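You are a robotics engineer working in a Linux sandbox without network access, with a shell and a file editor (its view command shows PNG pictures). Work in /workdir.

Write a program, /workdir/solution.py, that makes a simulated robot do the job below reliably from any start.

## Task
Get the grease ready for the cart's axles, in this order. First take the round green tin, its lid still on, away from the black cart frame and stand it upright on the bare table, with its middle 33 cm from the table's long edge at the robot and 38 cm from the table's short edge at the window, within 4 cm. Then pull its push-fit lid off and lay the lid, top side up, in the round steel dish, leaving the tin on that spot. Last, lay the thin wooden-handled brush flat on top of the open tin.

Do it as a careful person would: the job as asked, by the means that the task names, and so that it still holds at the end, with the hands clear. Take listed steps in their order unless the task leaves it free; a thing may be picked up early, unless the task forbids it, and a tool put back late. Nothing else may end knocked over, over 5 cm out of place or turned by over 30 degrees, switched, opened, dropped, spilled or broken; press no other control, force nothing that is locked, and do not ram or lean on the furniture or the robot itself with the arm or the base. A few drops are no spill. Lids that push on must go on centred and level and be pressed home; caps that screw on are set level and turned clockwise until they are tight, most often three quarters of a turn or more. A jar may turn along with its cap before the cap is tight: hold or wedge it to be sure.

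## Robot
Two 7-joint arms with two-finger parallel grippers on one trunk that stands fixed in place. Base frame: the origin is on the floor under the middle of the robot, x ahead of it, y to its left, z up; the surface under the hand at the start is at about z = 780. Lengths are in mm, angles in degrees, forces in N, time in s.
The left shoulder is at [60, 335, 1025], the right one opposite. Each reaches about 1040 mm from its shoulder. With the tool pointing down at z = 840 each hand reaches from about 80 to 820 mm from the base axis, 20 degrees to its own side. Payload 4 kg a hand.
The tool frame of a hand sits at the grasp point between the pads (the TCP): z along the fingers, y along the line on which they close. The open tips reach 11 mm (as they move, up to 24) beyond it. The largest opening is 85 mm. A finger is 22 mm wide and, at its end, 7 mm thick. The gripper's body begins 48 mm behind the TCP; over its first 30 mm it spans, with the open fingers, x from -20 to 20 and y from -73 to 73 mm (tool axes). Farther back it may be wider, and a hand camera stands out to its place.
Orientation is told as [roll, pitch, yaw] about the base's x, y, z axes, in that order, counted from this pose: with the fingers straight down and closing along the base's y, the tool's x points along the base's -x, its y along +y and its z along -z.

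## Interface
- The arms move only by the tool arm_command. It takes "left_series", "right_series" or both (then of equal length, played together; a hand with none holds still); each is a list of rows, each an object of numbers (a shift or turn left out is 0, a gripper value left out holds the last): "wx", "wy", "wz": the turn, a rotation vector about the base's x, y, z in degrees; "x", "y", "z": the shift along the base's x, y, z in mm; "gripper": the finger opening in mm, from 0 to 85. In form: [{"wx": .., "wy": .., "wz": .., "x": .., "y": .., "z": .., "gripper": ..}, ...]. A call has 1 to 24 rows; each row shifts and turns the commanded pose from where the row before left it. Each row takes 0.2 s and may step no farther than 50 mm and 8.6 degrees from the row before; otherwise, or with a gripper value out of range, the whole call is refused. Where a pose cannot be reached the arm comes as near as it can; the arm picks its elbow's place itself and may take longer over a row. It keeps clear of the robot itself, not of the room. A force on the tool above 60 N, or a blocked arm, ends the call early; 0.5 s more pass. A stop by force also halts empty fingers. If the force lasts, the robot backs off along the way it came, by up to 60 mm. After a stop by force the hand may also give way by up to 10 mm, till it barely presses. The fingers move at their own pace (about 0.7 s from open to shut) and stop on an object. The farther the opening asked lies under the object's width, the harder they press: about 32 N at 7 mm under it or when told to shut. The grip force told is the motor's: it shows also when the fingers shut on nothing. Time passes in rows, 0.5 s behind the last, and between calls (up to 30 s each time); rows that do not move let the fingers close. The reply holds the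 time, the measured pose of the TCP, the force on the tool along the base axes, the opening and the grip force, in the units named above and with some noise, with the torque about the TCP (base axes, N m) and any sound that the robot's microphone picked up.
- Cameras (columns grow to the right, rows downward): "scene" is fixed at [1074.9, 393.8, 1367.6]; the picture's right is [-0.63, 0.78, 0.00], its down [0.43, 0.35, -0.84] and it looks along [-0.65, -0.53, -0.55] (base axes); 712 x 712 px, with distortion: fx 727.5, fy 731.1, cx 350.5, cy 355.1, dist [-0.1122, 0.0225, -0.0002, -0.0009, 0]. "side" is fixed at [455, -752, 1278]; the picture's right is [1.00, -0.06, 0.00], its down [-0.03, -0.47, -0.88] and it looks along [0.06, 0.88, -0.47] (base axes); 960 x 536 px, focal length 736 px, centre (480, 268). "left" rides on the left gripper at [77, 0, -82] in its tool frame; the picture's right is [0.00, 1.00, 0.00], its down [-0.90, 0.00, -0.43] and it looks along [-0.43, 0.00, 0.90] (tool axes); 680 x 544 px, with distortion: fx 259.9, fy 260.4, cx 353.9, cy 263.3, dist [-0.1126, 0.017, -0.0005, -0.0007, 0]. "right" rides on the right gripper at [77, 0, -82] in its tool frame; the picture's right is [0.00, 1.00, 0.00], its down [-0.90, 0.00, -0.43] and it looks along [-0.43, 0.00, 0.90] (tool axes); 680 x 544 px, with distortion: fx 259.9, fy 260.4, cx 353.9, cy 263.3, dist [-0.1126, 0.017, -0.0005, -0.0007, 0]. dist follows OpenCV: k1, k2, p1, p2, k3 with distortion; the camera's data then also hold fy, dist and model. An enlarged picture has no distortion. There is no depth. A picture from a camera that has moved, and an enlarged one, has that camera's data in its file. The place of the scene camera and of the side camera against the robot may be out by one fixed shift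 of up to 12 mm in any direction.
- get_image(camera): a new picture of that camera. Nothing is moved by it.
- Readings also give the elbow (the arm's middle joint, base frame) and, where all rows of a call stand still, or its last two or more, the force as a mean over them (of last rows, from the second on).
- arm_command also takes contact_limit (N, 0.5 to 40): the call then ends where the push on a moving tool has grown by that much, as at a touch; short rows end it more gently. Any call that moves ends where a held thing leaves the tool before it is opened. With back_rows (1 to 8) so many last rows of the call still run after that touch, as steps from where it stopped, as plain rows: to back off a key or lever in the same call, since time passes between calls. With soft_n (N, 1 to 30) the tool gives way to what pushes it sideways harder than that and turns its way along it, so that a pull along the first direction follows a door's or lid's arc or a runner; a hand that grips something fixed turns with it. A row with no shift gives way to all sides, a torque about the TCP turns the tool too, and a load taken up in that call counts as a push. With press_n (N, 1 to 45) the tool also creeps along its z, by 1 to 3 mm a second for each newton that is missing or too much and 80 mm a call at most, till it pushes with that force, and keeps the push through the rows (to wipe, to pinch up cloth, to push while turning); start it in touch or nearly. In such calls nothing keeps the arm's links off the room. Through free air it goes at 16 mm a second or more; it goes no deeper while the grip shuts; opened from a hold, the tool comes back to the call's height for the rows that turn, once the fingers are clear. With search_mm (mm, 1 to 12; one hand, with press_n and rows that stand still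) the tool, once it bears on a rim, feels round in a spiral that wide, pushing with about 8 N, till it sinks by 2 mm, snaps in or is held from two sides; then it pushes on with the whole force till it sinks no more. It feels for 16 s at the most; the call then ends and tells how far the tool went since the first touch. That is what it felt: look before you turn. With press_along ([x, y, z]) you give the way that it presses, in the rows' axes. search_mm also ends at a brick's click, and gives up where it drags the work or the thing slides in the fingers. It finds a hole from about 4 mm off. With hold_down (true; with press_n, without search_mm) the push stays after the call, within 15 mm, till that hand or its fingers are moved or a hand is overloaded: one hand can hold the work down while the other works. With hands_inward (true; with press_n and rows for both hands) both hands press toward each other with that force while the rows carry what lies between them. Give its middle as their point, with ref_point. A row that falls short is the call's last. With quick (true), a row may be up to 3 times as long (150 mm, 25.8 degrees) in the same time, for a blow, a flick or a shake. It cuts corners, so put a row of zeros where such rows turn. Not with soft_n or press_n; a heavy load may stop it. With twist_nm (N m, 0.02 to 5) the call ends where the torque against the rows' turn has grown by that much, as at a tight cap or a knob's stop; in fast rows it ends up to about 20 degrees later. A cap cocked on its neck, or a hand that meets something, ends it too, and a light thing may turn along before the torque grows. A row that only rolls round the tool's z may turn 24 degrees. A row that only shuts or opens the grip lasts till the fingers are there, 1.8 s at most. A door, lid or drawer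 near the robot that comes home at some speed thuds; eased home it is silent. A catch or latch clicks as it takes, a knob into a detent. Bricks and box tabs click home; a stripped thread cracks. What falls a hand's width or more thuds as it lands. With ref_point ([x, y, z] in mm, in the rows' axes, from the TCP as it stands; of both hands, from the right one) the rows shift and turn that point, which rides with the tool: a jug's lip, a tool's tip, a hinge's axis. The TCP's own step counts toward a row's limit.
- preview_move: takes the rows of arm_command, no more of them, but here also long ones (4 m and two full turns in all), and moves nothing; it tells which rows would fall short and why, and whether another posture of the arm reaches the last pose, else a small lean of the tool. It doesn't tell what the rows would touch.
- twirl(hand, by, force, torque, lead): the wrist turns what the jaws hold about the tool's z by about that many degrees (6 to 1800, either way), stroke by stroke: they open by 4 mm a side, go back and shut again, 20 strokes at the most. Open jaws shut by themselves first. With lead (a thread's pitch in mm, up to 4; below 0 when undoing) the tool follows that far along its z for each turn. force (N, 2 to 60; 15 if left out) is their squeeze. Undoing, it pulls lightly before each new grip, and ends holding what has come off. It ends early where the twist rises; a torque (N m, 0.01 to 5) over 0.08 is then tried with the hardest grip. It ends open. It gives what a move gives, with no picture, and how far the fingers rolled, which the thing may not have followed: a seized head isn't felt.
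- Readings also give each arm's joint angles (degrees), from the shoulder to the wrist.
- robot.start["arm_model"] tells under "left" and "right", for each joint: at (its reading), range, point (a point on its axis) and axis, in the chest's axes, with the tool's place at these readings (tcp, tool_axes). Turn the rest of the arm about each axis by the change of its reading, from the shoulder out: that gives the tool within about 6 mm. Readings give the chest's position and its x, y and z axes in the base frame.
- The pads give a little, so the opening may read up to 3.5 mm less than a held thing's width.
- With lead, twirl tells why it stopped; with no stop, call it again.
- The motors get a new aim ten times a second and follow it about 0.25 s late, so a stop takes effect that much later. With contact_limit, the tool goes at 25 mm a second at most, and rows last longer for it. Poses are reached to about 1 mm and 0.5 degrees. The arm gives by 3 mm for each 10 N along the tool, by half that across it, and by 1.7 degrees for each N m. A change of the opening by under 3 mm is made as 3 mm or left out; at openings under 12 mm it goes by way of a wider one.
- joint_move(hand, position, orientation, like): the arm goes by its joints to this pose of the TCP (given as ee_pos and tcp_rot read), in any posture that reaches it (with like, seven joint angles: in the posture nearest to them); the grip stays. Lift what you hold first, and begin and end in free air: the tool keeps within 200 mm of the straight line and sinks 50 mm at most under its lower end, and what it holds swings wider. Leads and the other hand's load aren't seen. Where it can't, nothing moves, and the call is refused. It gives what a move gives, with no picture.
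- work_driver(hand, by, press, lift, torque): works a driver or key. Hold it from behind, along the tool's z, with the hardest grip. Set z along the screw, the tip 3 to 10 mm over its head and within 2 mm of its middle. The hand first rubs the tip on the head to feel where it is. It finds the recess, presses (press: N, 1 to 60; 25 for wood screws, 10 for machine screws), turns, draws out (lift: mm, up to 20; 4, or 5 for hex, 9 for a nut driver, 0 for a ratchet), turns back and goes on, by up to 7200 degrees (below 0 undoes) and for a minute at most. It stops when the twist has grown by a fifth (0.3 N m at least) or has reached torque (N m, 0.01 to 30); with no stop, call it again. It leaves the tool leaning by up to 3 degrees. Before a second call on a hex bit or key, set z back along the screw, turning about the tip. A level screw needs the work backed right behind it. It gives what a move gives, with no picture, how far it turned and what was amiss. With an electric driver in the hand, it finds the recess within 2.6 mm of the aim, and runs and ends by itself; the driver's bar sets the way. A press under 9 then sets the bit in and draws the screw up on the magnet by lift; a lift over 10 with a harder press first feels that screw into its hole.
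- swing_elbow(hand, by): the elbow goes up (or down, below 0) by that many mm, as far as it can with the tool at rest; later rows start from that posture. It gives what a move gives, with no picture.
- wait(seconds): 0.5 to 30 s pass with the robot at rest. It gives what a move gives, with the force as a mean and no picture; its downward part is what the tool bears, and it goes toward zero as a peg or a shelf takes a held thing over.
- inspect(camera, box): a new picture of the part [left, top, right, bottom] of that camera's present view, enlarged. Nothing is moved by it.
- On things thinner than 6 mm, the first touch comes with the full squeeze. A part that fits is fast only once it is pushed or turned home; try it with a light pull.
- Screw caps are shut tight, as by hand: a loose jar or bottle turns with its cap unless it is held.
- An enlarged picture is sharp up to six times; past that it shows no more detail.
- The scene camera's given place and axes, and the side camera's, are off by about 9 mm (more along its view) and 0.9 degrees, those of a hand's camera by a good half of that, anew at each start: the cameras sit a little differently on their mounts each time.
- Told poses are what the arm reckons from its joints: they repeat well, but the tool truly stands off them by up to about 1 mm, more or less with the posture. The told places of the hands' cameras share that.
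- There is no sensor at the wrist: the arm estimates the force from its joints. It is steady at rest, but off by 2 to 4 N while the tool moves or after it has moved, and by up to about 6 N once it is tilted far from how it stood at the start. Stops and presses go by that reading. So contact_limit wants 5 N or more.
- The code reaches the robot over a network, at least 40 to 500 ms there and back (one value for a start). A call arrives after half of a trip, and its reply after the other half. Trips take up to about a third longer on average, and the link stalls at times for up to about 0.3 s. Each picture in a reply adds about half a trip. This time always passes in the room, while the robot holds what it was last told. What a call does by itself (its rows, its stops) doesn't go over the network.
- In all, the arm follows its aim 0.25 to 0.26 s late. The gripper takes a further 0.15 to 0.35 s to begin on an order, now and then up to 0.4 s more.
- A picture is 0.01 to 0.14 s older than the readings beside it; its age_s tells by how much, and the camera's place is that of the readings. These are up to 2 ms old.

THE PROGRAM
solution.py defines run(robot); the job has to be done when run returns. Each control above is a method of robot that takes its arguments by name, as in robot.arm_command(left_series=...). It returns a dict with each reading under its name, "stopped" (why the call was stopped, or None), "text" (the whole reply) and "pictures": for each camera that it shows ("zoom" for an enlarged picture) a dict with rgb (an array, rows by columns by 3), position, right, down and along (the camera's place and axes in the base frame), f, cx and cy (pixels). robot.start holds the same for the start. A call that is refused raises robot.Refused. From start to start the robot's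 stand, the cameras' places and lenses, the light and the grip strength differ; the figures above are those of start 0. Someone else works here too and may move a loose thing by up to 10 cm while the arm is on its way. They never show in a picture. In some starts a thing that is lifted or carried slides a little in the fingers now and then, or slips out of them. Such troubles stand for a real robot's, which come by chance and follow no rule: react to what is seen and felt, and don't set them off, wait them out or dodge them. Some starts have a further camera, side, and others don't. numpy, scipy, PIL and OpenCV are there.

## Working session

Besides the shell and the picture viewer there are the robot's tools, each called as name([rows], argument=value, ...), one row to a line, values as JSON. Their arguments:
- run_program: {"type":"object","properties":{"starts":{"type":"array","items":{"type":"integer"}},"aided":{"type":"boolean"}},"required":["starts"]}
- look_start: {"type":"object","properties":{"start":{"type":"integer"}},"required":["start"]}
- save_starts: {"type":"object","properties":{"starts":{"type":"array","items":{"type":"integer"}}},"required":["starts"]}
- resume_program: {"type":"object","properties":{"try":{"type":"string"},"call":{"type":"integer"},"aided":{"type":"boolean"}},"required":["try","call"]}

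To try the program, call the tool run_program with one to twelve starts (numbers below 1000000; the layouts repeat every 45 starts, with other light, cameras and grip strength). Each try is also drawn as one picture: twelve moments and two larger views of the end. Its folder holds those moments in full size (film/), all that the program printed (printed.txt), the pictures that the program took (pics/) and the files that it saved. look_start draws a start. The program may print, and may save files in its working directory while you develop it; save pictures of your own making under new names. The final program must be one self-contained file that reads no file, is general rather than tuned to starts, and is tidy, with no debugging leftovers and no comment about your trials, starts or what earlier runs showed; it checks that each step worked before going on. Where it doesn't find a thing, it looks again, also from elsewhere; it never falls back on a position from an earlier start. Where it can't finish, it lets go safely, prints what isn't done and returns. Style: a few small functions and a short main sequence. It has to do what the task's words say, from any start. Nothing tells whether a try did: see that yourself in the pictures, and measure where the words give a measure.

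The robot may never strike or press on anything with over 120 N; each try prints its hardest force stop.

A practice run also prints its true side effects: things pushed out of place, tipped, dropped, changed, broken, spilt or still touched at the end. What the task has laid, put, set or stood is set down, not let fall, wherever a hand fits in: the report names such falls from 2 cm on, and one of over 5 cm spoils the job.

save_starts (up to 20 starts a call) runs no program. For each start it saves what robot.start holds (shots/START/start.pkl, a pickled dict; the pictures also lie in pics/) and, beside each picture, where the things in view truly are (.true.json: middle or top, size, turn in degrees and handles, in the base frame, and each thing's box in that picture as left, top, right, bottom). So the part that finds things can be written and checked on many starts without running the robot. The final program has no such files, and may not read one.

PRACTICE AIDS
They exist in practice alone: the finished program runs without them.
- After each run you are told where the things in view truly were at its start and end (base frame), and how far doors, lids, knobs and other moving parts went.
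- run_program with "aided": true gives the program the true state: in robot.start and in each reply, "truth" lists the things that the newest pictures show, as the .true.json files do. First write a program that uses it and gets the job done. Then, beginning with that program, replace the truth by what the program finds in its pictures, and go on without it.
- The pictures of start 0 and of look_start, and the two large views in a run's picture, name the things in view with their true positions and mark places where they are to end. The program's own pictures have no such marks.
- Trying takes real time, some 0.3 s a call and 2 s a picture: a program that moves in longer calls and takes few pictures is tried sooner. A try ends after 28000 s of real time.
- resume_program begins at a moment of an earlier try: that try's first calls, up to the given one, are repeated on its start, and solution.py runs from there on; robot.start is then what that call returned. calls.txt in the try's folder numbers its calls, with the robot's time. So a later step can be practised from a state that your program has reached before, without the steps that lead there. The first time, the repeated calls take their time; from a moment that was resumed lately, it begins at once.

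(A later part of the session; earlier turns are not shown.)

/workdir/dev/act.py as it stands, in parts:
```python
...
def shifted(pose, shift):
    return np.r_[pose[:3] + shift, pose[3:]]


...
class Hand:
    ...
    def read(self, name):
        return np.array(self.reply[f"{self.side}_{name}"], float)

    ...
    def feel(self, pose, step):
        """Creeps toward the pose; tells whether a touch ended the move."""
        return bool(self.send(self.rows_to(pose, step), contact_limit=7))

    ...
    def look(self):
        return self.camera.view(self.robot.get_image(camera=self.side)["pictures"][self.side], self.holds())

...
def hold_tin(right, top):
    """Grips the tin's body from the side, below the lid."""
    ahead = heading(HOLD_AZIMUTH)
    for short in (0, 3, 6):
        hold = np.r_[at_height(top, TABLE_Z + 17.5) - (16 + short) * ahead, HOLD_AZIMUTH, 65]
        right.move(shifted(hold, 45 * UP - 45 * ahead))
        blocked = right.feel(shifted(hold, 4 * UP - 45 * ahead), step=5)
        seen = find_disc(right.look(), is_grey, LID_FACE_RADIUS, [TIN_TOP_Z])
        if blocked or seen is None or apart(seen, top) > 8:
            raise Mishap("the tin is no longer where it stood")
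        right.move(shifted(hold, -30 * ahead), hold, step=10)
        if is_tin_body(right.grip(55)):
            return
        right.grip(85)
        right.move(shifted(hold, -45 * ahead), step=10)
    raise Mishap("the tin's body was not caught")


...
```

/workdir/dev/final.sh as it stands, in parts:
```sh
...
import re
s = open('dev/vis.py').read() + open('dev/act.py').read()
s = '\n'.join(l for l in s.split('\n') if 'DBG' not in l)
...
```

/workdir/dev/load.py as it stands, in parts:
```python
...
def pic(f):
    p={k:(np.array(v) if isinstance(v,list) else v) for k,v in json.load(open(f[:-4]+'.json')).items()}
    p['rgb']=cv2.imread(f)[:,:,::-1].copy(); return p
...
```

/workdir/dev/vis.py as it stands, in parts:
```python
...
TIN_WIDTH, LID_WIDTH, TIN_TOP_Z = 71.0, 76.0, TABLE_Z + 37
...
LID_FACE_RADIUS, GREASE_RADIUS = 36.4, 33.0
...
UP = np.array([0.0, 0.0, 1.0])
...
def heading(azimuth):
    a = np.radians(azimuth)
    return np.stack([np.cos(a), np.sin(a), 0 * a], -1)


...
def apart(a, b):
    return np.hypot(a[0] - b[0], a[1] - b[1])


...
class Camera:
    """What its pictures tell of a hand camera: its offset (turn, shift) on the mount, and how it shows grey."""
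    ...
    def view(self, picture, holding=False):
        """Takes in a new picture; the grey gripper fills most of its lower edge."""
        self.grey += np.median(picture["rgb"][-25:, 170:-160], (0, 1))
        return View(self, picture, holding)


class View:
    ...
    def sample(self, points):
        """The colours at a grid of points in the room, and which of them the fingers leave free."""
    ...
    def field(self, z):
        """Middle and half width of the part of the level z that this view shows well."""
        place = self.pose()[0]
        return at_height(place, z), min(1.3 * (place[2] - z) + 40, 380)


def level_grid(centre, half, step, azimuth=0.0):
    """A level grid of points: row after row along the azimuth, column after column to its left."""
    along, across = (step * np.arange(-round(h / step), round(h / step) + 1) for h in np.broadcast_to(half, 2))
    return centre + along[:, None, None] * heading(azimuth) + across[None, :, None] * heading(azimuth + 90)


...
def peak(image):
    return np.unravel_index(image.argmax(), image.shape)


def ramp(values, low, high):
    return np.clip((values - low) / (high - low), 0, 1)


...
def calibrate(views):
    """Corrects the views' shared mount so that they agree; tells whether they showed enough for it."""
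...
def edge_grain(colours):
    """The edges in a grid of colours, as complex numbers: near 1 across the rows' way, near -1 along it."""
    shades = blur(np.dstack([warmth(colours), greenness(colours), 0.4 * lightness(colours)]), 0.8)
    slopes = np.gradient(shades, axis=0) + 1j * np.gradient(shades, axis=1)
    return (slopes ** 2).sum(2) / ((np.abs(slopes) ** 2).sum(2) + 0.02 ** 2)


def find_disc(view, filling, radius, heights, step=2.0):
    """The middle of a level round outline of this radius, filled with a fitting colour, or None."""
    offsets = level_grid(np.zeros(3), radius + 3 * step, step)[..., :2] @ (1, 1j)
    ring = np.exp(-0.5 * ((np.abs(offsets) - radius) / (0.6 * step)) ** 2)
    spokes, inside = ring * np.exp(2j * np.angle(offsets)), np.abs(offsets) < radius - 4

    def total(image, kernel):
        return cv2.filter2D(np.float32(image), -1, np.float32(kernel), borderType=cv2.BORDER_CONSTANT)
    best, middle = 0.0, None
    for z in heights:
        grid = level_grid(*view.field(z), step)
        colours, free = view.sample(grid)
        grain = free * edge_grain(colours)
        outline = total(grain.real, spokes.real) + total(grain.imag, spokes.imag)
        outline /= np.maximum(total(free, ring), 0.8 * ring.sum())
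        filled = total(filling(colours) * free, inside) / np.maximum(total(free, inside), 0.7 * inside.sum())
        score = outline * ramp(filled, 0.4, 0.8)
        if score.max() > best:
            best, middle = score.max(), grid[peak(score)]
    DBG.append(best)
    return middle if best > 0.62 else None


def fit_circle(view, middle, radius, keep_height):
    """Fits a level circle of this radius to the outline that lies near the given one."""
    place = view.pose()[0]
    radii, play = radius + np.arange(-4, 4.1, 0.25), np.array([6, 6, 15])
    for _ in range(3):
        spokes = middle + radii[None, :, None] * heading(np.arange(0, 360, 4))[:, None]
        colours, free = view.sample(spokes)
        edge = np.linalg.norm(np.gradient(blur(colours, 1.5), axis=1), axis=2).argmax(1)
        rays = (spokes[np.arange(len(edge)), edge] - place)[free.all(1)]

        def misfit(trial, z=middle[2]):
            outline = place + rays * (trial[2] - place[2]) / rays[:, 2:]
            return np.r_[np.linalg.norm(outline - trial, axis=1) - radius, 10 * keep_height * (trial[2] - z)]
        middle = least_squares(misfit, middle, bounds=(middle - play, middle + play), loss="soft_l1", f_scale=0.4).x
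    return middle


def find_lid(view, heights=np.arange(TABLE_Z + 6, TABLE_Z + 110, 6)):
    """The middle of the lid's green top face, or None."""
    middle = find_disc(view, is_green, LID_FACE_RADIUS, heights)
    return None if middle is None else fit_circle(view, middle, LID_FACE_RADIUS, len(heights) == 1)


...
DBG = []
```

run_program(starts=[2001,2002,2003,2004,2005,2106,2107,2108,2109,2110,2211,2212])

```text
start 2001: the program ran to its end; ended at 207 s after 98 calls; force stops 0; side effects: none; picture: runs/029_start2001/film.png
truly, at the start (base frame, mm): grease tin middle [473.0, -240.0, 844.0], turned 90.0 degrees; assembly table right end top [610.0, 190.0, 780.0], turned 90.0 degrees; grease brush middle [720.0, -69.0, 792.0], turned 90.0 degrees; grease tin lid middle [473.0, -240.0, 859.0], turned 90.0 degrees; wheel fitting sheet middle [415.0, 185.0, 780.0], its own corners [[533.0, 51.0, 780.0], [513.0, 334.0, 780.0], [297.0, 319.0, 780.0], [317.0, 36.0, 780.0]], 100% lying open; lock nut middle [513.0, -168.0, 849.0], turned 90.0 degrees; steel parts dish middle [390.0, -80.0, 809.0], turned 90.0 degrees; lock nut middle [333.0, -492.0, 849.0], turned 90.0 degrees; instruction leaflet middle [566.0, -418.0, 797.0], its own corners [[631.0, -584.0, 790.0], [707.0, -311.0, 788.0], [501.0, -253.0, 806.0], [425.0, -526.0, 801.0]], 100% lying open; rear axle assembly middle [618.0, -421.0, 798.0], turned 80.0 degrees; tow handle middle [762.0, 450.0, 793.0], turned 90.0 degrees
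truly, at the end (base frame, mm): grease tin middle [609.0, 201.0, 798.0], turned 84.0 degrees; assembly table right end top [610.0, 190.0, 780.0], turned 90.0 degrees; grease brush middle [608.0, 200.0, 819.0], turned 111.0 degrees; instruction leaflet middle [566.0, -418.0, 797.0], its own corners [[631.0, -584.0, 790.0], [707.0, -311.0, 788.0], [501.0, -253.0, 806.0], [425.0, -526.0, 801.0]], 100% lying open; lock nut middle [513.0, -168.0, 849.0], turned 90.0 degrees; rear axle assembly middle [618.0, -421.0, 798.0], turned 80.0 degrees; tow handle middle [762.0, 450.0, 793.0], turned 90.0 degrees; rubber mallet middle [900.0, 295.0, 809.0], turned -177.0 degrees; lock nut middle [333.0, -492.0, 849.0], turned 90.0 degrees; cart chassis middle [723.0, -499.0, 857.0], turned 90.0 degrees; wheel fitting sheet middle [415.0, 185.0, 780.0], its own corners [[533.0, 51.0, 780.0], [513.0, 334.0, 780.0], [297.0, 319.0, 780.0], [317.0, 36.0, 780.0]], 100% lying open; grease tin lid middle [393.0, -80.0, 807.0], turned 85.0 degrees; steel parts dish middle [390.0, -80.0, 809.0], turned 90.0 degrees; left rear strut middle [824.0, 169.0, 785.0], turned 123.0 degrees; flattened carton middle [668.0, -615.0, 784.0], turned 90.0 degrees; lock nut middle [904.0, -597.0, 911.0], turned 90.0 degrees
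truly, parts that move: tie bar turns from 0 (shut) to 30 (open) degrees: 0 at the start, 0 to 0 on the way, 0 at the end
Trying again: the right arm stopped in row 13 (right hand): the held thing left the tool; the commanded pose is now the measured one

start 2002: the program ran to its end; ended at 191 s after 91 calls; force stops 0; side effects: none; picture: runs/029_start2002/film.png
truly, at the start (base frame, mm): grease tin middle [523.0, -189.0, 844.0], turned 90.0 degrees; assembly table right end top [660.0, 240.0, 780.0], turned 90.0 degrees; grease brush middle [770.0, -19.0, 792.0], turned 90.0 degrees; grease tin lid middle [523.0, -189.0, 859.0], turned 90.0 degrees; lock nut middle [562.0, -118.0, 849.0], turned 90.0 degrees; lock nut middle [383.0, -442.0, 849.0], turned 90.0 degrees; instruction leaflet middle [616.0, -368.0, 797.0], its own corners [[681.0, -534.0, 790.0], [757.0, -261.0, 788.0], [551.0, -202.0, 806.0], [475.0, -476.0, 801.0]], 100% lying open; steel parts dish middle [440.0, -30.0, 809.0], turned 90.0 degrees; rear axle assembly middle [668.0, -371.0, 798.0], turned 80.0 degrees; wheel fitting sheet middle [465.0, 235.0, 780.0], its own corners [[583.0, 101.0, 780.0], [563.0, 384.0, 780.0], [347.0, 369.0, 780.0], [367.0, 86.0, 780.0]], 100% lying open
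truly, at the end (base frame, mm): grease tin middle [657.0, 241.0, 798.0], turned 89.0 degrees; assembly table right end top [660.0, 240.0, 780.0], turned 90.0 degrees; grease brush middle [657.0, 240.0, 819.0], turned 111.0 degrees; instruction leaflet middle [616.0, -368.0, 797.0], its own corners [[681.0, -534.0, 790.0], [757.0, -261.0, 788.0], [551.0, -202.0, 806.0], [475.0, -476.0, 801.0]], 100% lying open; rear axle assembly middle [668.0, -371.0, 798.0], turned 80.0 degrees; lock nut middle [562.0, -118.0, 849.0], turned 90.0 degrees; tow handle middle [812.0, 500.0, 793.0], turned 90.0 degrees; wheel fitting sheet middle [465.0, 235.0, 780.0], its own corners [[583.0, 101.0, 780.0], [563.0, 384.0, 780.0], [347.0, 369.0, 780.0], [367.0, 86.0, 780.0]], 100% lying open; cart chassis middle [773.0, -449.0, 857.0], turned 90.0 degrees; rubber mallet middle [950.0, 345.0, 809.0], turned -177.0 degrees; flattened carton middle [718.0, -565.0, 784.0], turned 90.0 degrees; grease tin lid middle [439.0, -33.0, 807.0], turned 88.0 degrees; steel parts dish middle [440.0, -30.0, 809.0], turned 90.0 degrees; left rear strut middle [874.0, 219.0, 785.0], turned 123.0 degrees; right rear strut middle [894.0, 134.0, 785.0], turned -122.0 degrees

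start 2003: the program ran to its end; ended at 172 s after 83 calls; force stops 0; side effects: none; picture: runs/029_start2003/film.png
truly, at the start (base frame, mm): grease tin middle [573.0, -239.0, 844.0], turned 90.0 degrees; assembly table right end top [710.0, 190.0, 780.0], turned 90.0 degrees; grease brush middle [820.0, -69.0, 792.0], turned 90.0 degrees; grease tin lid middle [573.0, -239.0, 859.0], turned 90.0 degrees; lock nut middle [613.0, -168.0, 849.0], turned 90.0 degrees; lock nut middle [433.0, -492.0, 849.0], turned 90.0 degrees; steel parts dish middle [490.0, -80.0, 809.0], turned 90.0 degrees; instruction leaflet middle [666.0, -418.0, 797.0], its own corners [[731.0, -584.0, 790.0], [807.0, -311.0, 788.0], [601.0, -252.0, 806.0], [525.0, -526.0, 801.0]], 100% lying open; wheel fitting sheet middle [515.0, 185.0, 780.0], its own corners [[633.0, 51.0, 780.0], [613.0, 334.0, 780.0], [397.0, 319.0, 780.0], [417.0, 36.0, 780.0]], 100% lying open; rear axle assembly middle [718.0, -421.0, 798.0], turned 80.0 degrees
truly, at the end (base frame, mm): grease tin middle [712.0, 191.0, 798.0], turned 89.0 degrees; assembly table right end top [710.0, 190.0, 780.0], turned 90.0 degrees; grease brush middle [712.0, 191.0, 819.0], turned 110.0 degrees; lock nut middle [613.0, -168.0, 849.0], turned 90.0 degrees; instruction leaflet middle [666.0, -418.0, 797.0], its own corners [[731.0, -584.0, 790.0], [807.0, -311.0, 788.0], [601.0, -252.0, 806.0], [525.0, -526.0, 801.0]], 100% lying open; rear axle assembly middle [718.0, -421.0, 798.0], turned 80.0 degrees; tow handle middle [862.0, 450.0, 793.0], turned 90.0 degrees; wheel fitting sheet middle [515.0, 185.0, 780.0], its own corners [[633.0, 51.0, 780.0], [613.0, 334.0, 780.0], [397.0, 319.0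, 780.0], [417.0, 36.0, 780.0]], 100% lying open; grease tin lid middle [491.0, -81.0, 807.0], turned 87.0 degrees; steel parts dish middle [490.0, -80.0, 809.0], turned 90.0 degrees; rubber mallet middle [1000.0, 295.0, 809.0], turned -177.0 degrees; cart chassis middle [823.0, -499.0, 857.0], turned 90.0 degrees; flattened carton middle [768.0, -615.0, 784.0], turned 90.0 degrees; left rear strut middle [924.0, 169.0, 785.0], turned 123.0 degrees

start 2004: the program ran to its end; ended at 185 s after 100 calls; force stops 0; side effects: none; picture: runs/029_start2004/film.png
truly, at the start (base frame, mm): grease tin middle [522.0, -240.0, 844.0], turned 90.0 degrees; assembly table right end top [660.0, 190.0, 780.0], turned 90.0 degrees; grease brush middle [770.0, -70.0, 792.0], turned 90.0 degrees; wheel fitting sheet middle [465.0, 185.0, 780.0], its own corners [[583.0, 51.0, 780.0], [563.0, 334.0, 780.0], [347.0, 319.0, 780.0], [367.0, 36.0, 780.0]], 100% lying open; grease tin lid middle [522.0, -240.0, 859.0], turned 90.0 degrees; lock nut middle [562.0, -168.0, 849.0], turned 90.0 degrees; steel parts dish middle [440.0, -80.0, 809.0], turned 90.0 degrees; lock nut middle [383.0, -492.0, 849.0], turned 90.0 degrees; instruction leaflet middle [616.0, -418.0, 797.0], its own corners [[680.0, -584.0, 790.0], [757.0, -311.0, 788.0], [551.0, -253.0, 806.0], [474.0, -526.0, 801.0]], 100% lying open
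truly, at the end (base frame, mm): grease tin middle [662.0, 193.0, 798.0], turned 90.0 degrees; assembly table right end top [660.0, 190.0, 780.0], turned 90.0 degrees; grease brush middle [662.0, 194.0, 819.0], turned 110.0 degrees; lock nut middle [562.0, -168.0, 849.0], turned 90.0 degrees; instruction leaflet middle [616.0, -418.0, 797.0], its own corners [[680.0, -584.0, 790.0], [757.0, -311.0, 788.0], [551.0, -253.0, 806.0], [474.0, -526.0, 801.0]], 100% lying open; rear axle assembly middle [668.0, -422.0, 798.0], turned 80.0 degrees; tow handle middle [813.0, 450.0, 793.0], turned 90.0 degrees; lock nut middle [383.0, -492.0, 849.0], turned 90.0 degrees; wheel fitting sheet middle [465.0, 185.0, 780.0], its own corners [[583.0, 51.0, 780.0], [563.0, 334.0, 780.0], [347.0, 319.0, 780.0], [367.0, 36.0, 780.0]], 100% lying open; grease tin lid middle [439.0, -85.0, 807.0], turned 79.0 degrees; steel parts dish middle [440.0, -80.0, 809.0], turned 90.0 degrees; rubber mallet middle [950.0, 295.0, 809.0], turned -177.0 degrees; cart chassis middle [773.0, -499.0, 857.0], turned 90.0 degrees; flattened carton middle [718.0, -615.0, 784.0], turned 90.0 degrees; left rear strut middle [874.0, 169.0, 785.0], turned 123.0 degrees
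Trying again: the left arm stopped in row 6 (left hand): the held thing left the tool; the commanded pose is now the measured one

start 2005: the program ran to its end; ended at 161 s after 78 calls; force stops 0; side effects: none; picture: runs/029_start2005/film.png
truly, at the start (base frame, mm): grease tin middle [523.0, -289.0, 844.0], turned 90.0 degrees; assembly table right end top [660.0, 140.0, 780.0], turned 90.0 degrees; grease brush middle [770.0, -119.0, 792.0], turned 90.0 degrees; grease tin lid middle [523.0, -289.0, 859.0], turned 90.0 degrees; lock nut middle [563.0, -218.0, 849.0], turned 90.0 degrees; steel parts dish middle [440.0, -130.0, 809.0], turned 90.0 degrees; lock nut middle [383.0, -542.0, 849.0], turned 90.0 degrees; instruction leaflet middle [616.0, -468.0, 797.0], its own corners [[681.0, -634.0, 790.0], [757.0, -361.0, 788.0], [551.0, -302.0, 806.0], [475.0, -576.0, 801.0]], 100% lying open; rear axle assembly middle [668.0, -471.0, 798.0], turned 80.0 degrees; wheel fitting sheet middle [465.0, 135.0, 780.0], its own corners [[583.0, 1.0, 780.0], [563.0, 284.0, 780.0], [347.0, 269.0, 780.0], [367.0, -14.0, 780.0]], 100% lying open
truly, at the end (base frame, mm): grease tin middle [661.0, 141.0, 798.0], turned 89.0 degrees; assembly table right end top [660.0, 140.0, 780.0], turned 90.0 degrees; grease brush middle [663.0, 140.0, 819.0], turned 111.0 degrees; lock nut middle [563.0, -218.0, 849.0], turned 90.0 degrees; tow handle middle [812.0, 400.0, 793.0], turned 90.0 degrees; instruction leaflet middle [616.0, -468.0, 797.0], its own corners [[681.0, -634.0, 790.0], [757.0, -361.0, 788.0], [551.0, -302.0, 806.0], [475.0, -576.0, 801.0]], 100% lying open; rear axle assembly middle [668.0, -471.0, 798.0], turned 80.0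 degrees; grease tin lid middle [439.0, -134.0, 807.0], turned 87.0 degrees; steel parts dish middle [440.0, -130.0, 809.0], turned 90.0 degrees; wheel fitting sheet middle [465.0, 135.0, 780.0], its own corners [[583.0, 1.0, 780.0], [563.0, 284.0, 780.0], [347.0, 269.0, 780.0], [367.0, -14.0, 780.0]], 100% lying open; rubber mallet middle [950.0, 245.0, 809.0], turned -177.0 degrees; cart chassis middle [773.0, -549.0, 857.0], turned 90.0 degrees; flattened carton middle [718.0, -665.0, 784.0], turned 90.0 degrees; left rear strut middle [874.0, 119.0, 785.0], turned 123.0 degrees

start 2106: the program ran to its end; ended at 191 s after 91 calls; force stops 0; side effects: none; picture: runs/029_start2106/film.png
truly, at the start (base frame, mm): grease tin middle [573.0, -239.0, 844.0], turned 90.0 degrees; assembly table right end top [710.0, 190.0, 780.0], turned 90.0 degrees; grease brush middle [820.0, -69.0, 792.0], turned 90.0 degrees; grease tin lid middle [573.0, -239.0, 859.0], turned 90.0 degrees; lock nut middle [613.0, -168.0, 849.0], turned 90.0 degrees; steel parts dish middle [490.0, -80.0, 809.0], turned 90.0 degrees; lock nut middle [433.0, -492.0, 849.0], turned 90.0 degrees; wheel fitting sheet middle [515.0, 185.0, 780.0], its own corners [[633.0, 51.0, 780.0], [613.0, 334.0, 780.0], [397.0, 319.0, 780.0], [417.0, 36.0, 780.0]], 100% lying open; instruction leaflet middle [666.0, -418.0, 797.0], its own corners [[731.0, -584.0, 790.0], [807.0, -311.0, 788.0], [601.0, -252.0, 806.0], [525.0, -526.0, 801.0]], 100% lying open; rear axle assembly middle [718.0, -421.0, 798.0], turned 80.0 degrees
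truly, at the end (base frame, mm): grease tin middle [709.0, 190.0, 798.0], turned 88.0 degrees; assembly table right end top [710.0, 190.0, 780.0], turned 90.0 degrees; grease brush middle [709.0, 191.0, 819.0], turned 111.0 degrees; lock nut middle [613.0, -168.0, 849.0], turned 90.0 degrees; instruction leaflet middle [666.0, -418.0, 797.0], its own corners [[731.0, -584.0, 790.0], [807.0, -311.0, 788.0], [601.0, -252.0, 806.0], [525.0, -526.0, 801.0]], 100% lying open; lock nut middle [433.0, -492.0, 849.0], turned 90.0 degrees; rear axle assembly middle [718.0, -421.0, 798.0], turned 80.0 degrees; tow handle middle [862.0, 450.0, 793.0], turned 90.0 degrees; wheel fitting sheet middle [515.0, 185.0, 780.0], its own corners [[633.0, 51.0, 780.0], [613.0, 334.0, 780.0], [397.0, 319.0, 780.0], [417.0, 36.0, 780.0]], 100% lying open; grease tin lid middle [489.0, -83.0, 807.0], turned 85.0 degrees; steel parts dish middle [490.0, -80.0, 809.0], turned 90.0 degrees; rubber mallet middle [1000.0, 295.0, 809.0], turned -177.0 degrees; cart chassis middle [823.0, -499.0, 857.0], turned 90.0 degrees; flattened carton middle [768.0, -615.0, 784.0], turned 90.0 degrees; left rear strut middle [924.0, 169.0, 785.0], turned 123.0 degrees

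start 2107: the program ran to its end; ended at 185 s after 79 calls; force stops 0; side effects: none; picture: runs/029_start2107/film.png
truly, at the start (base frame, mm): grease tin middle [523.0, -239.0, 844.0], turned 90.0 degrees; assembly table right end top [660.0, 190.0, 780.0], turned 90.0 degrees; grease brush middle [770.0, -69.0, 792.0], turned 90.0 degrees; grease tin lid middle [523.0, -239.0, 859.0], turned 90.0 degrees; lock nut middle [563.0, -168.0, 849.0], turned 90.0 degrees; steel parts dish middle [440.0, -80.0, 809.0], turned 90.0 degrees; wheel fitting sheet middle [465.0, 185.0, 780.0], its own corners [[583.0, 51.0, 780.0], [563.0, 334.0, 780.0], [347.0, 319.0, 780.0], [367.0, 36.0, 780.0]], 100% lying open; lock nut middle [383.0, -492.0, 849.0], turned 90.0 degrees; instruction leaflet middle [616.0, -418.0, 797.0], its own corners [[681.0, -584.0, 790.0], [757.0, -311.0, 788.0], [551.0, -252.0, 806.0], [475.0, -526.0, 801.0]], 100% lying open
truly, at the end (base frame, mm): grease tin middle [658.0, 193.0, 798.0], turned 89.0 degrees; assembly table right end top [660.0, 190.0, 780.0], turned 90.0 degrees; grease brush middle [658.0, 191.0, 819.0], turned 110.0 degrees; lock nut middle [563.0, -168.0, 849.0], turned 90.0 degrees; instruction leaflet middle [616.0, -418.0, 797.0], its own corners [[681.0, -584.0, 790.0], [757.0, -311.0, 788.0], [551.0, -252.0, 806.0], [475.0, -526.0, 801.0]], 100% lying open; rear axle assembly middle [668.0, -421.0, 798.0], turned 80.0 degrees; tow handle middle [812.0, 450.0, 793.0], turned 90.0 degrees; lock nut middle [383.0, -492.0, 849.0], turned 90.0 degrees; wheel fitting sheet middle [465.0, 185.0, 780.0], its own corners [[583.0, 51.0, 780.0], [563.0, 334.0, 780.0], [347.0, 319.0, 780.0],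 [367.0, 36.0, 780.0]], 100% lying open; grease tin lid middle [438.0, -84.0, 807.0], turned 87.0 degrees; steel parts dish middle [440.0, -80.0, 809.0], turned 90.0 degrees; rubber mallet middle [950.0, 295.0, 809.0], turned -177.0 degrees; cart chassis middle [773.0, -499.0, 857.0], turned 90.0 degrees; flattened carton middle [718.0, -615.0, 784.0], turned 90.0 degrees; left rear strut middle [874.0, 169.0, 785.0], turned 123.0 degrees

start 2108: the program ran to its end; ended at 180 s after 91 calls; force stops 0; side effects: none; picture: runs/029_start2108/film.png
truly, at the start (base frame, mm): grease tin middle [573.0, -239.0, 844.0], turned 90.0 degrees; assembly table right end top [710.0, 190.0, 780.0], turned 90.0 degrees; grease brush middle [820.0, -69.0, 792.0], turned 90.0 degrees; grease tin lid middle [573.0, -239.0, 859.0], turned 90.0 degrees; lock nut middle [613.0, -168.0, 849.0], turned 90.0 degrees; steel parts dish middle [490.0, -80.0, 809.0], turned 90.0 degrees; lock nut middle [433.0, -492.0, 849.0], turned 90.0 degrees; wheel fitting sheet middle [515.0, 185.0, 780.0], its own corners [[633.0, 51.0, 780.0], [613.0, 334.0, 780.0], [397.0, 319.0, 780.0], [417.0, 36.0, 780.0]], 100% lying open; instruction leaflet middle [666.0, -418.0, 797.0], its own corners [[731.0, -584.0, 790.0], [807.0, -311.0, 788.0], [601.0, -252.0, 806.0], [525.0, -526.0, 801.0]], 100% lying open; rear axle assembly middle [718.0, -421.0, 798.0], turned 80.0 degrees
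truly, at the end (base frame, mm): grease tin middle [711.0, 192.0, 798.0], turned 89.0 degrees; assembly table right end top [710.0, 190.0, 780.0], turned 90.0 degrees; grease brush middle [709.0, 194.0, 819.0], turned 111.0 degrees; lock nut middle [613.0, -168.0, 849.0], turned 90.0 degrees; instruction leaflet middle [666.0, -418.0, 797.0], its own corners [[731.0, -584.0, 790.0], [807.0, -311.0, 788.0], [601.0, -252.0, 806.0], [525.0, -526.0, 801.0]], 100% lying open; lock nut middle [433.0, -492.0, 849.0], turned 90.0 degrees; rear axle assembly middle [718.0, -421.0, 798.0], turned 80.0 degrees; tow handle middle [862.0, 450.0, 793.0], turned 90.0 degrees; wheel fitting sheet middle [515.0, 185.0, 780.0], its own corners [[633.0, 51.0, 780.0], [613.0, 334.0, 780.0], [397.0, 319.0, 780.0], [417.0, 36.0, 780.0]], 100% lying open; grease tin lid middle [492.0, -79.0, 807.0], turned 87.0 degrees; steel parts dish middle [490.0, -80.0, 809.0], turned 90.0 degrees; rubber mallet middle [1000.0, 295.0, 809.0], turned -177.0 degrees; cart chassis middle [823.0, -499.0, 857.0], turned 90.0 degrees; flattened carton middle [768.0, -615.0, 784.0], turned 90.0 degrees; left rear strut middle [924.0, 169.0, 785.0], turned 123.0 degrees

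start 2109: the program ran to its end; ended at 244 s after 123 calls; force stops 0; side effects: none; picture: runs/029_start2109/film.png
truly, at the start (base frame, mm): grease tin middle [523.0, -239.0, 844.0], turned 90.0 degrees; assembly table right end top [660.0, 190.0, 780.0], turned 90.0 degrees; grease brush middle [770.0, -69.0, 792.0], turned 90.0 degrees; grease tin lid middle [523.0, -239.0, 859.0], turned 90.0 degrees; lock nut middle [563.0, -168.0, 849.0], turned 90.0 degrees; wheel fitting sheet middle [465.0, 185.0, 780.0], its own corners [[583.0, 51.0, 780.0], [563.0, 334.0, 780.0], [347.0, 319.0, 780.0], [367.0, 36.0, 780.0]], 100% lying open; steel parts dish middle [440.0, -80.0, 809.0], turned 90.0 degrees; lock nut middle [383.0, -492.0, 849.0], turned 90.0 degrees; instruction leaflet middle [616.0, -418.0, 797.0], its own corners [[681.0, -584.0, 790.0], [757.0, -311.0, 788.0], [551.0, -252.0, 806.0], [475.0, -526.0, 801.0]], 100% lying open; rear axle assembly middle [668.0, -421.0, 798.0], turned 80.0 degrees
truly, at the end (base frame, mm): grease tin middle [659.0, 189.0, 798.0], turned 88.0 degrees; assembly table right end top [660.0, 190.0, 780.0], turned 90.0 degrees; grease brush middle [658.0, 189.0, 819.0], turned 110.0 degrees; lock nut middle [563.0, -168.0, 849.0], turned 90.0 degrees; instruction leaflet middle [616.0, -418.0, 797.0], its own corners [[681.0, -584.0, 790.0], [757.0, -311.0, 788.0], [551.0, -252.0, 806.0], [475.0, -526.0, 801.0]], 100% lying open; rear axle assembly middle [668.0, -421.0, 798.0], turned 80.0 degrees; tow handle middle [812.0, 450.0, 793.0], turned 90.0 degrees; lock nut middle [383.0, -492.0, 849.0], turned 90.0 degrees; wheel fitting sheet middle [465.0, 185.0, 780.0], its own corners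 [[583.0, 51.0, 780.0], [563.0, 334.0, 780.0], [347.0, 319.0, 780.0], [367.0, 36.0, 780.0]], 100% lying open; grease tin lid middle [443.0, -84.0, 807.0], turned 87.0 degrees; steel parts dish middle [440.0, -80.0, 809.0], turned 90.0 degrees; rubber mallet middle [950.0, 295.0, 809.0], turned -177.0 degrees; cart chassis middle [773.0, -499.0, 857.0], turned 90.0 degrees; flattened carton middle [718.0, -615.0, 784.0], turned 90.0 degrees; left rear strut middle [874.0, 169.0, 785.0], turned 123.0 degrees
Trying again: the tin is no longer where it stood
Trying again: the tin is no longer where it stood
Trying again: the tin is no longer where it stood

start 2110: the program ran to its end; ended at 201 s after 91 calls; force stops 0; side effects: none; picture: runs/029_start2110/film.png
truly, at the start (base frame, mm): grease tin middle [523.0, -239.0, 844.0], turned 90.0 degrees; assembly table right end top [660.0, 190.0, 780.0], turned 90.0 degrees; grease brush middle [770.0, -69.0, 792.0], turned 90.0 degrees; wheel fitting sheet middle [465.0, 185.0, 780.0], its own corners [[583.0, 51.0, 780.0], [563.0, 334.0, 780.0], [347.0, 319.0, 780.0], [367.0, 36.0, 780.0]], 100% lying open; grease tin lid middle [523.0, -239.0, 859.0], turned 90.0 degrees; lock nut middle [563.0, -168.0, 849.0], turned 90.0 degrees; steel parts dish middle [440.0, -80.0, 809.0], turned 90.0 degrees; lock nut middle [383.0, -492.0, 849.0], turned 90.0 degrees; instruction leaflet middle [616.0, -418.0, 797.0], its own corners [[681.0, -584.0, 790.0], [757.0, -311.0, 788.0], [551.0, -252.0, 806.0], [475.0, -526.0, 801.0]], 100% lying open
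truly, at the end (base frame, mm): grease tin middle [660.0, 196.0, 798.0], turned 91.0 degrees; assembly table right end top [660.0, 190.0, 780.0], turned 90.0 degrees; grease brush middle [660.0, 195.0, 819.0], turned 110.0 degrees; lock nut middle [563.0, -168.0, 849.0], turned 90.0 degrees; instruction leaflet middle [616.0, -418.0, 797.0], its own corners [[681.0, -584.0, 790.0], [757.0, -311.0, 788.0], [551.0, -252.0, 806.0], [475.0, -526.0, 801.0]], 100% lying open; rear axle assembly middle [668.0, -421.0, 798.0], turned 80.0 degrees; tow handle middle [812.0, 450.0, 793.0], turned 90.0 degrees; lock nut middle [383.0, -492.0, 849.0], turned 90.0 degrees; wheel fitting sheet middle [465.0, 185.0, 780.0], its own corners [[583.0, 51.0, 780.0], [563.0, 334.0, 780.0], [347.0, 319.0, 780.0], [367.0, 36.0, 780.0]], 100% lying open; grease tin lid middle [441.0, -82.0, 807.0], turned 87.0 degrees; steel parts dish middle [440.0, -80.0, 809.0], turned 90.0 degrees; rubber mallet middle [950.0, 295.0, 809.0], turned -177.0 degrees; cart chassis middle [773.0, -499.0, 857.0], turned 90.0 degrees; flattened carton middle [718.0, -615.0, 784.0], turned 90.0 degrees; left rear strut middle [874.0, 169.0, 785.0], turned 123.0 degrees

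start 2211: the program ran to its end; ended at 162 s after 84 calls; force stops 0; side effects: none; picture: runs/029_start2211/film.png
truly, at the start (base frame, mm): grease tin middle [473.0, -240.0, 844.0], turned 90.0 degrees; assembly table right end top [610.0, 190.0, 780.0], turned 90.0 degrees; grease brush middle [720.0, -69.0, 792.0], turned 90.0 degrees; grease tin lid middle [473.0, -240.0, 859.0], turned 90.0 degrees; lock nut middle [513.0, -168.0, 849.0], turned 90.0 degrees; wheel fitting sheet middle [415.0, 185.0, 780.0], its own corners [[533.0, 51.0, 780.0], [513.0, 334.0, 780.0], [297.0, 319.0, 780.0], [317.0, 36.0, 780.0]], 100% lying open; steel parts dish middle [390.0, -80.0, 809.0], turned 90.0 degrees; lock nut middle [333.0, -492.0, 849.0], turned 90.0 degrees; instruction leaflet middle [566.0, -418.0, 797.0], its own corners [[631.0, -584.0, 790.0], [707.0, -311.0, 788.0], [501.0, -253.0, 806.0], [425.0, -526.0, 801.0]], 100% lying open; rear axle assembly middle [618.0, -421.0, 798.0], turned 80.0 degrees
truly, at the end (base frame, mm): grease tin middle [619.0, 178.0, 798.0], turned 89.0 degrees; assembly table right end top [610.0, 190.0, 780.0], turned 90.0 degrees; grease brush middle [619.0, 179.0, 819.0], turned 109.0 degrees; instruction leaflet middle [566.0, -418.0, 797.0], its own corners [[631.0, -584.0, 790.0], [707.0, -311.0, 788.0], [501.0, -253.0, 806.0], [425.0, -526.0, 801.0]], 100% lying open; lock nut middle [513.0, -168.0, 849.0], turned 90.0 degrees; rear axle assembly middle [618.0, -421.0, 798.0], turned 80.0 degrees; tow handle middle [762.0, 450.0, 793.0], turned 90.0 degrees; rubber mallet middle [900.0, 295.0, 809.0], turned -177.0 degrees; lock nut middle [333.0, -492.0, 849.0], turned 90.0 degrees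; cart chassis middle [723.0, -499.0, 857.0], turned 90.0 degrees; wheel fitting sheet middle [415.0, 185.0, 780.0], its own corners [[533.0, 51.0, 780.0], [513.0, 334.0, 780.0], [297.0, 319.0, 780.0], [317.0, 36.0, 780.0]], 100% lying open; grease tin lid middle [387.0, -89.0, 807.0], turned 87.0 degrees; steel parts dish middle [390.0, -80.0, 809.0], turned 90.0 degrees; flattened carton middle [668.0, -615.0, 784.0], turned 90.0 degrees; left rear strut middle [824.0, 169.0, 785.0], turned 123.0 degrees; tie bar middle [904.0, -596.0, 904.0], turned to 0.0 degrees (shut 0.0, open 30.0)
truly, parts that move: tie bar turns from 0 (shut) to 30 (open) degrees: 0 at the start, 0 to 0 on the way, 0 at the end

start 2212: the program ran to its end; ended at 173 s after 80 calls; force stops 0; side effects: none; picture: runs/029_start2212/film.png
truly, at the start (base frame, mm): grease tin middle [523.0, -189.0, 844.0], turned 90.0 degrees; assembly table right end top [660.0, 240.0, 780.0], turned 90.0 degrees; grease brush middle [770.0, -19.0, 792.0], turned 90.0 degrees; wheel fitting sheet middle [465.0, 235.0, 780.0], its own corners [[583.0, 101.0, 780.0], [563.0, 384.0, 780.0], [347.0, 369.0, 780.0], [367.0, 86.0, 780.0]], 100% lying open; grease tin lid middle [523.0, -189.0, 859.0], turned 90.0 degrees; lock nut middle [562.0, -118.0, 849.0], turned 90.0 degrees; steel parts dish middle [440.0, -30.0, 809.0], turned 90.0 degrees; lock nut middle [383.0, -442.0, 849.0], turned 90.0 degrees; tow handle middle [812.0, 500.0, 793.0], turned 90.0 degrees; instruction leaflet middle [616.0, -368.0, 797.0], its own corners [[681.0, -534.0, 790.0], [757.0, -261.0, 788.0], [551.0, -202.0, 806.0], [475.0, -476.0, 801.0]], 100% lying open
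truly, at the end (base frame, mm): grease tin middle [659.0, 241.0, 798.0], turned 89.0 degrees; assembly table right end top [660.0, 240.0, 780.0], turned 90.0 degrees; grease brush middle [658.0, 242.0, 819.0], turned 111.0 degrees; instruction leaflet middle [616.0, -368.0, 797.0], its own corners [[681.0, -534.0, 790.0], [757.0, -261.0, 788.0], [551.0, -202.0, 806.0], [475.0, -476.0, 801.0]], 100% lying open; rear axle assembly middle [668.0, -371.0, 798.0], turned 80.0 degrees; lock nut middle [383.0, -442.0, 849.0], turned 90.0 degrees; lock nut middle [562.0, -118.0, 849.0], turned 90.0 degrees; tow handle middle [812.0, 500.0, 793.0], turned 90.0 degrees; wheel fitting sheet middle [465.0, 235.0, 780.0], its own corners [[583.0, 101.0, 780.0], [563.0, 384.0, 780.0], [347.0, 369.0, 780.0], [367.0, 86.0, 780.0]], 100% lying open; cart chassis middle [773.0, -449.0, 857.0], turned 90.0 degrees; rubber mallet middle [950.0, 345.0, 809.0], turned -177.0 degrees; flattened carton middle [718.0, -565.0, 784.0], turned 90.0 degrees; grease tin lid middle [439.0, -32.0, 807.0], turned 87.0 degrees; steel parts dish middle [440.0, -30.0, 809.0], turned 90.0 degrees; left rear strut middle [874.0, 219.0, 785.0], turned 123.0 degrees; right rear strut middle [894.0, 134.0, 785.0], turned -122.0 degrees
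```

```bash
cd /workdir/dev; export OMP_NUM_THREADS=1 OPENBLAS_NUM_THREADS=1; cat > t_hold.py <<'E'
from load import *
import sys
ims=[]
for d in sorted(sum([glob.glob('../runs/'+g) for g in sys.argv[1:]],[])):
    fs=sorted(glob.glob(f'{d}/pics/*_right.png'))
    C=Camera(); V=[C.view(pic(f)) for f in fs]
    out=[]
    for f,v in zip(fs,V):
        if v.picture['position'][2]<920 and v.picture['along'][2]>-0.85:
            DBG.clear()
            p=find_disc(v,is_grey,LID_FACE_RADIUS,[TIN_TOP_Z])
            out.append('%s %.2f'%(f[-13:-10],DBG[-1]))
            if '2109' in d or '2110' in d: ims.append(v.picture['rgb'][:,:,::-1])
    print(d[8:],out)
while len(ims)%3: ims.append(ims[0]*0)
if ims: cv2.imwrite('/tmp/m.png',cv2.resize(np.vstack([np.hstack(ims[i:i+3]) for i in range(0,len(ims),3)]),None,fx=0.8,fy=0.8))
E
timeout 300 python3 t_hold.py '029_*' '025_*' '026_*'
```

```text
025_start101 ['043 0.80']
025_start102 ['043 0.86']
025_start103 ['043 0.86']
025_start104 ['043 0.88']
025_start105 ['043 0.93']
026_start1106 ['043 0.91']
026_start1207 ['043 0.87']
026_start1308 ['043 0.84']
026_start1409 ['043 0.86']
026_start1510 []
029_start2001 ['068 0.88']
029_start2002 ['043 0.80']
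029_start2003 ['045 0.88']
029_start2004 ['043 0.83']
029_start2005 ['043 0.91']
029_start2106 ['043 0.90']
029_start2107 ['044 0.76']
029_start2108 ['043 0.74']
029_start2109 ['043 0.46', '062 0.46', '081 0.45', '100 0.53']
029_start2110 ['043 0.75']
029_start2211 ['043 0.58']
029_start2212 ['043 0.87']
```

View /tmp/m.png

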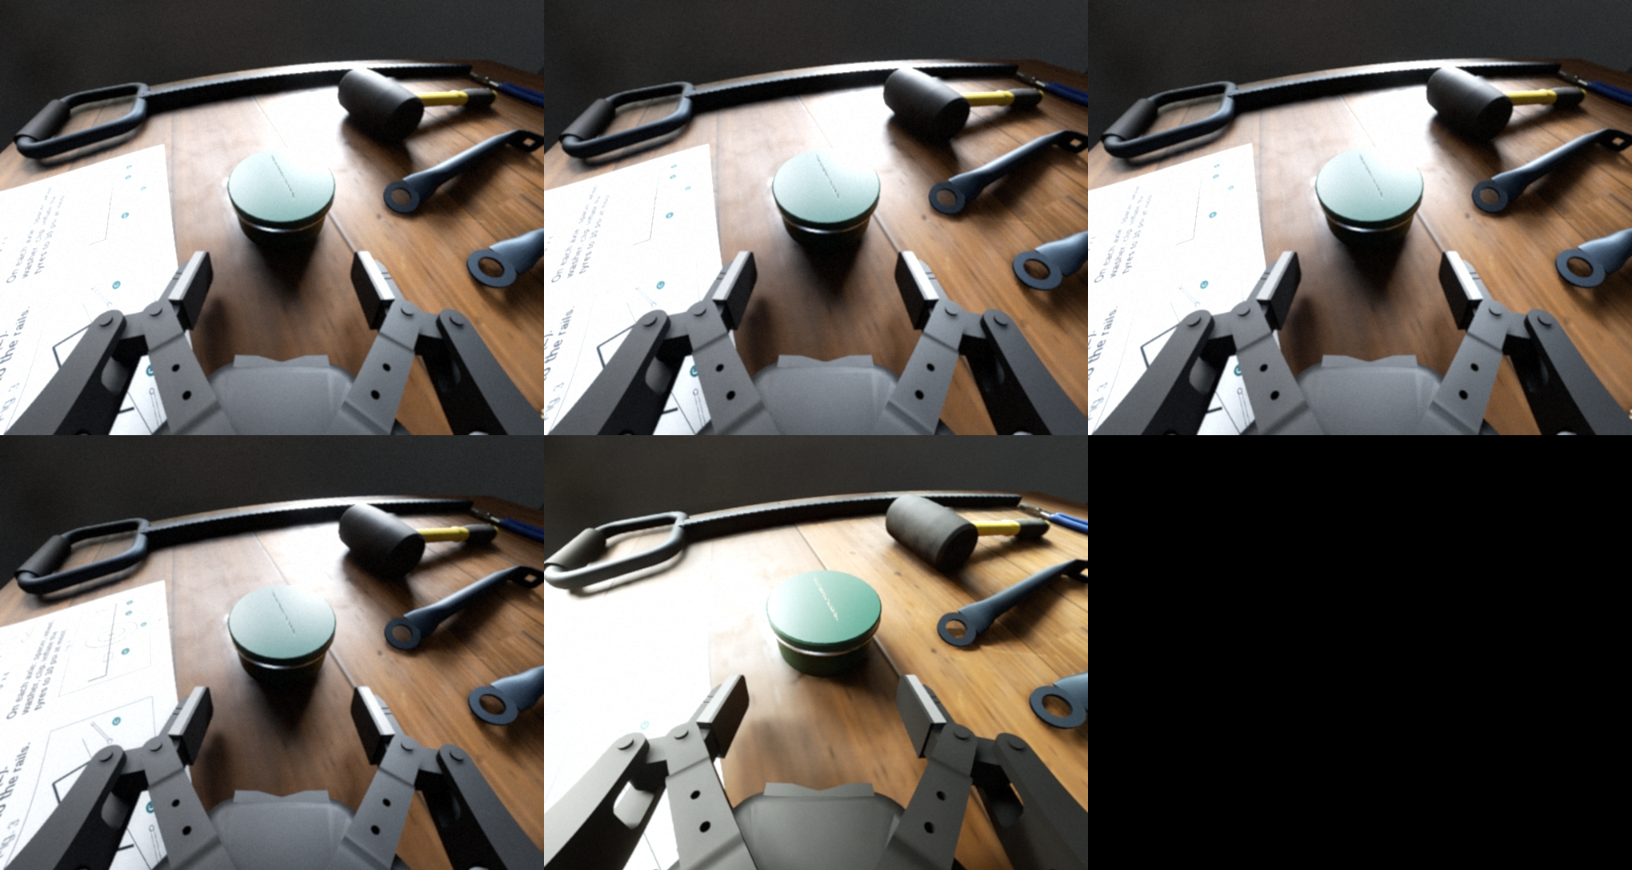

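```bash
cd /workdir; export OMP_NUM_THREADS=1 OPENBLAS_NUM_THREADS=1; python3 - <<'E'
s=open('dev/vis.py').read()
a=s.index('def find_disc(view'); b=s.index('def fit_circle(')
s=s[:a]+'''def best_disc(view, grid, filling, radius):
    """The point of a grid that looks most like the middle of a round outline with a fitting colour in it."""
    step = apart(grid[0, 0], grid[0, 1])
    offsets = level_grid(np.zeros(3), radius + 3 * step, step)[..., :2] @ (1, 1j)
    ring = np.exp(-0.5 * ((np.abs(offsets) - radius) / (0.6 * step)) ** 2)
    spokes, inside = ring * np.exp(2j * np.angle(offsets)), np.abs(offsets) < radius - 4

    def total(image, kernel):
        return cv2.filter2D(np.float32(image), -1, np.float32(kernel), borderType=cv2.BORDER_CONSTANT)
    colours, free = view.sample(grid)
    grain = free * edge_grain(colours)
    outline = total(grain.real, spokes.real) + total(grain.imag, spokes.imag)
    outline /= np.maximum(total(free, ring), 0.8 * ring.sum())
    filled = total(filling(colours) * free, inside) / np.maximum(total(free, inside), 0.7 * inside.sum())
    score = outline * ramp(filled, 0.4, 0.8)
    return score.max(), grid[peak(score)].copy()


def find_disc(view, filling, radius, heights, step=2.0):
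    """The middle of a level disc of this radius at one of these heights, or None."""
    discs = (best_disc(view, level_grid(*view.field(z), step), filling, radius) for z in heights)
    score, middle = max(discs, key=lambda disc: disc[0])
    DBG.append(score)
    return middle if score > 0.62 else None


def shows_lid_at(view, top):
    """Whether a low view shows the lid at this place; glare may hide its colour and half of its outline."""
    score, middle = best_disc(view, level_grid(top, 60, 2.0), is_grey, LID_FACE_RADIUS)
    DBG.append(score)
    return score > 0.28 and apart(middle, top) < 8


'''+s[b:]
open('dev/vis.py','w').write(s)
s=open('dev/act.py').read()
s=s.replace('''        blocked = right.feel(shifted(hold, 4 * UP - 45 * ahead), step=5)
        seen = find_disc(right.look(), is_grey, LID_FACE_RADIUS, [TIN_TOP_Z])
        if blocked or seen is None or apart(seen, top) > 8:
''','''        if right.feel(shifted(hold, 4 * UP - 45 * ahead), step=5) or not shows_lid_at(right.look(), top):
''')
open('dev/act.py','w').write(s)
E
cd dev; cat > t_hold.py <<'E'
from load import *
import sys
from multiprocessing import Pool
cv2.setNumThreads(1)
np.set_printoptions(precision=1,suppress=True)
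def job(d):
    fs=sorted(glob.glob(f'{d}/pics/*_right.png'))
    C=Camera(); V=[C.view(pic(f)) for f in fs]
    calibrate(V[:5][::-1])
    out=[]
    for k,(f,v) in enumerate(zip(fs,V)):
        if v.picture['position'][2]<920 and v.picture['along'][2]>-0.85:
            top=find_lid(V[k-1],[TIN_TOP_Z])
            if top is None: continue
            s,m=best_disc(v, level_grid(top, 60, 2.0), is_grey, LID_FACE_RADIUS)
            worst=0
            for r in (15,25,40,60,80,100):
                for a in range(0,360,20):
                    t=top+r*heading(a); s2,m2=best_disc(v, level_grid(t, 60, 2.0), is_grey, LID_FACE_RADIUS)
                    if apart(m2,t)<8: worst=max(worst,s2)
            out.append('%s %.2f off %.0f false %.2f'%(f[-13:-10],s,apart(m,top),worst))
    return d[8:]+' '+str(C.mount)+' '+' | '.join(out)
for l in Pool(2).imap(job,sorted(sum([glob.glob('../runs/'+g) for g in sys.argv[1:]],[]))): print(l,flush=True)
E
timeout 550 python3 t_hold.py '029_*' '025_*' '026_*' '017_*' '014_*'
```

```text
014_start19 [ 0.1 -0.2  0.1  2.   4.2  8.5] 041 0.86 off 2 false 0.23
014_start20 [ 0.4 -0.4  0.4  0.1  1.6  1.1] 
014_start21 [ 0.3 -0.  -0.   3.2 -2.3 -1.1] 041 0.87 off 2 false 0.00
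014_start22 [-0.  -0.2  0.1 -1.3 -2.1  0.1] 042 0.85 off 4 false 0.24
014_start23 [ 0.1  0.7  0.4  2.5 -2.6  5. ] 042 0.91 off 0 false 0.25
014_start24 [ 0.4 -0.1 -0.3  4.5  1.8  8. ] 041 0.85 off 0 false 0.21
017_start20 [ 0.3 -0.4  0.4  0.2  1.8  1. ] 044 0.90 off 2 false 0.26
017_start23 [ 0.1  0.7  0.4  2.5 -2.7  4.8] 043 0.90 off 0 false 0.23
017_start25 [ 0.1 -0.5  0.4 -1.8 -3.1 -2.4] 059 0.91 off 3 false 0.28
017_start27 [ 0.3 -0.1 -0.1 -1.4  2.7 -9.4] 043 0.90 off 0 false 0.00
025_start101 [-0.  -0.2 -0.1  3.3  0.  -3.5] 043 0.83 off 3 false 0.00
025_start102 [-0.8 -0.1 -0.5 -2.2 -1.4 -1.2] 043 0.89 off 0 false 0.00
025_start103 [ 0.2  0.5 -0.2  5.   1.4  3.1] 043 0.87 off 2 false 0.28
025_start104 [ 0.1 -0.2 -0.4 -0.5 -0.2 -1.7] 043 0.88 off 0 false 0.24
025_start105 [-0.  -0.8 -0.1 -1.5 -0.9 -0.2] 043 0.93 off 2 false 0.26
026_start1106 [ 0.3 -0.1 -0.  -2.6 -2.2 -3. ] 043 0.93 off 2 false 0.24
026_start1207 [ 0.2  0.2  0.3 -0.7  0.6  2.8] 043 0.85 off 0 false 0.26
026_start1308 [-0.5 -0.1 -0.1 -4.5 -2.8 -0.5] 043 0.87 off 0 false 0.27
026_start1409 [-0.1 -0.1 -0.2 -1.4  2.9 -0.6] 043 0.87 off 3 false 0.26
026_start1510 [-0.4 -0.3 -0.2 -1.3 -3.4 -7. ] 
029_start2001 [-0.4 -0.2  0.4 -2.6  2.7  3. ] 068 0.89 off 4 false 0.28
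029_start2002 [ 0.5 -0.3  0.5 -0.2 -1.2 -7.4] 043 0.86 off 2 false 0.23
029_start2003 [ 0.2 -0.5  0.1  3.2 -1.7 -0.2] 045 0.89 off 0 false 0.24
029_start2004 [ 0.   0.1 -0.3 -2.9  1.6 -9.4] 043 0.88 off 0 false 0.25
029_start2005 [-0.6  0.2  0.6  0.6  0.4  2.4] 043 0.91 off 2 false 0.00
029_start2106 [ 0.1  0.6 -0.4  1.5 -3.1  4.1] 043 0.91 off 2 false 0.12
029_start2107 [ 0.2  0.1  0.   0.2  2.8 -3.9] 044 0.79 off 3 false 0.25
029_start2108 [ 0.   0.   0.3  1.  -0.8  8.2] 043 0.87 off 0 false 0.26
029_start2109 [ 0.1 -0.2 -0.1  1.  -1.2 -5.9] 043 0.59 off 0 false 0.20 | 062 0.61 off 0 false 0.15 | 081 0.59 off 2 false 0.00 | 100 0.69 off 0 false 0.00
029_start2110 [-0.3 -0.4  0.   2.1  8.4  0.9] 043 0.76 off 0 false 0.23
029_start2211 [-0.4 -0.7 -0.2 -2.5  2.   9.8] 043 0.85 off 3 false 0.00
029_start2212 [ 0.2 -0.1 -0.5 -3.1  2.6 -3.3] 043 0.87 off 2 false 0.23
```

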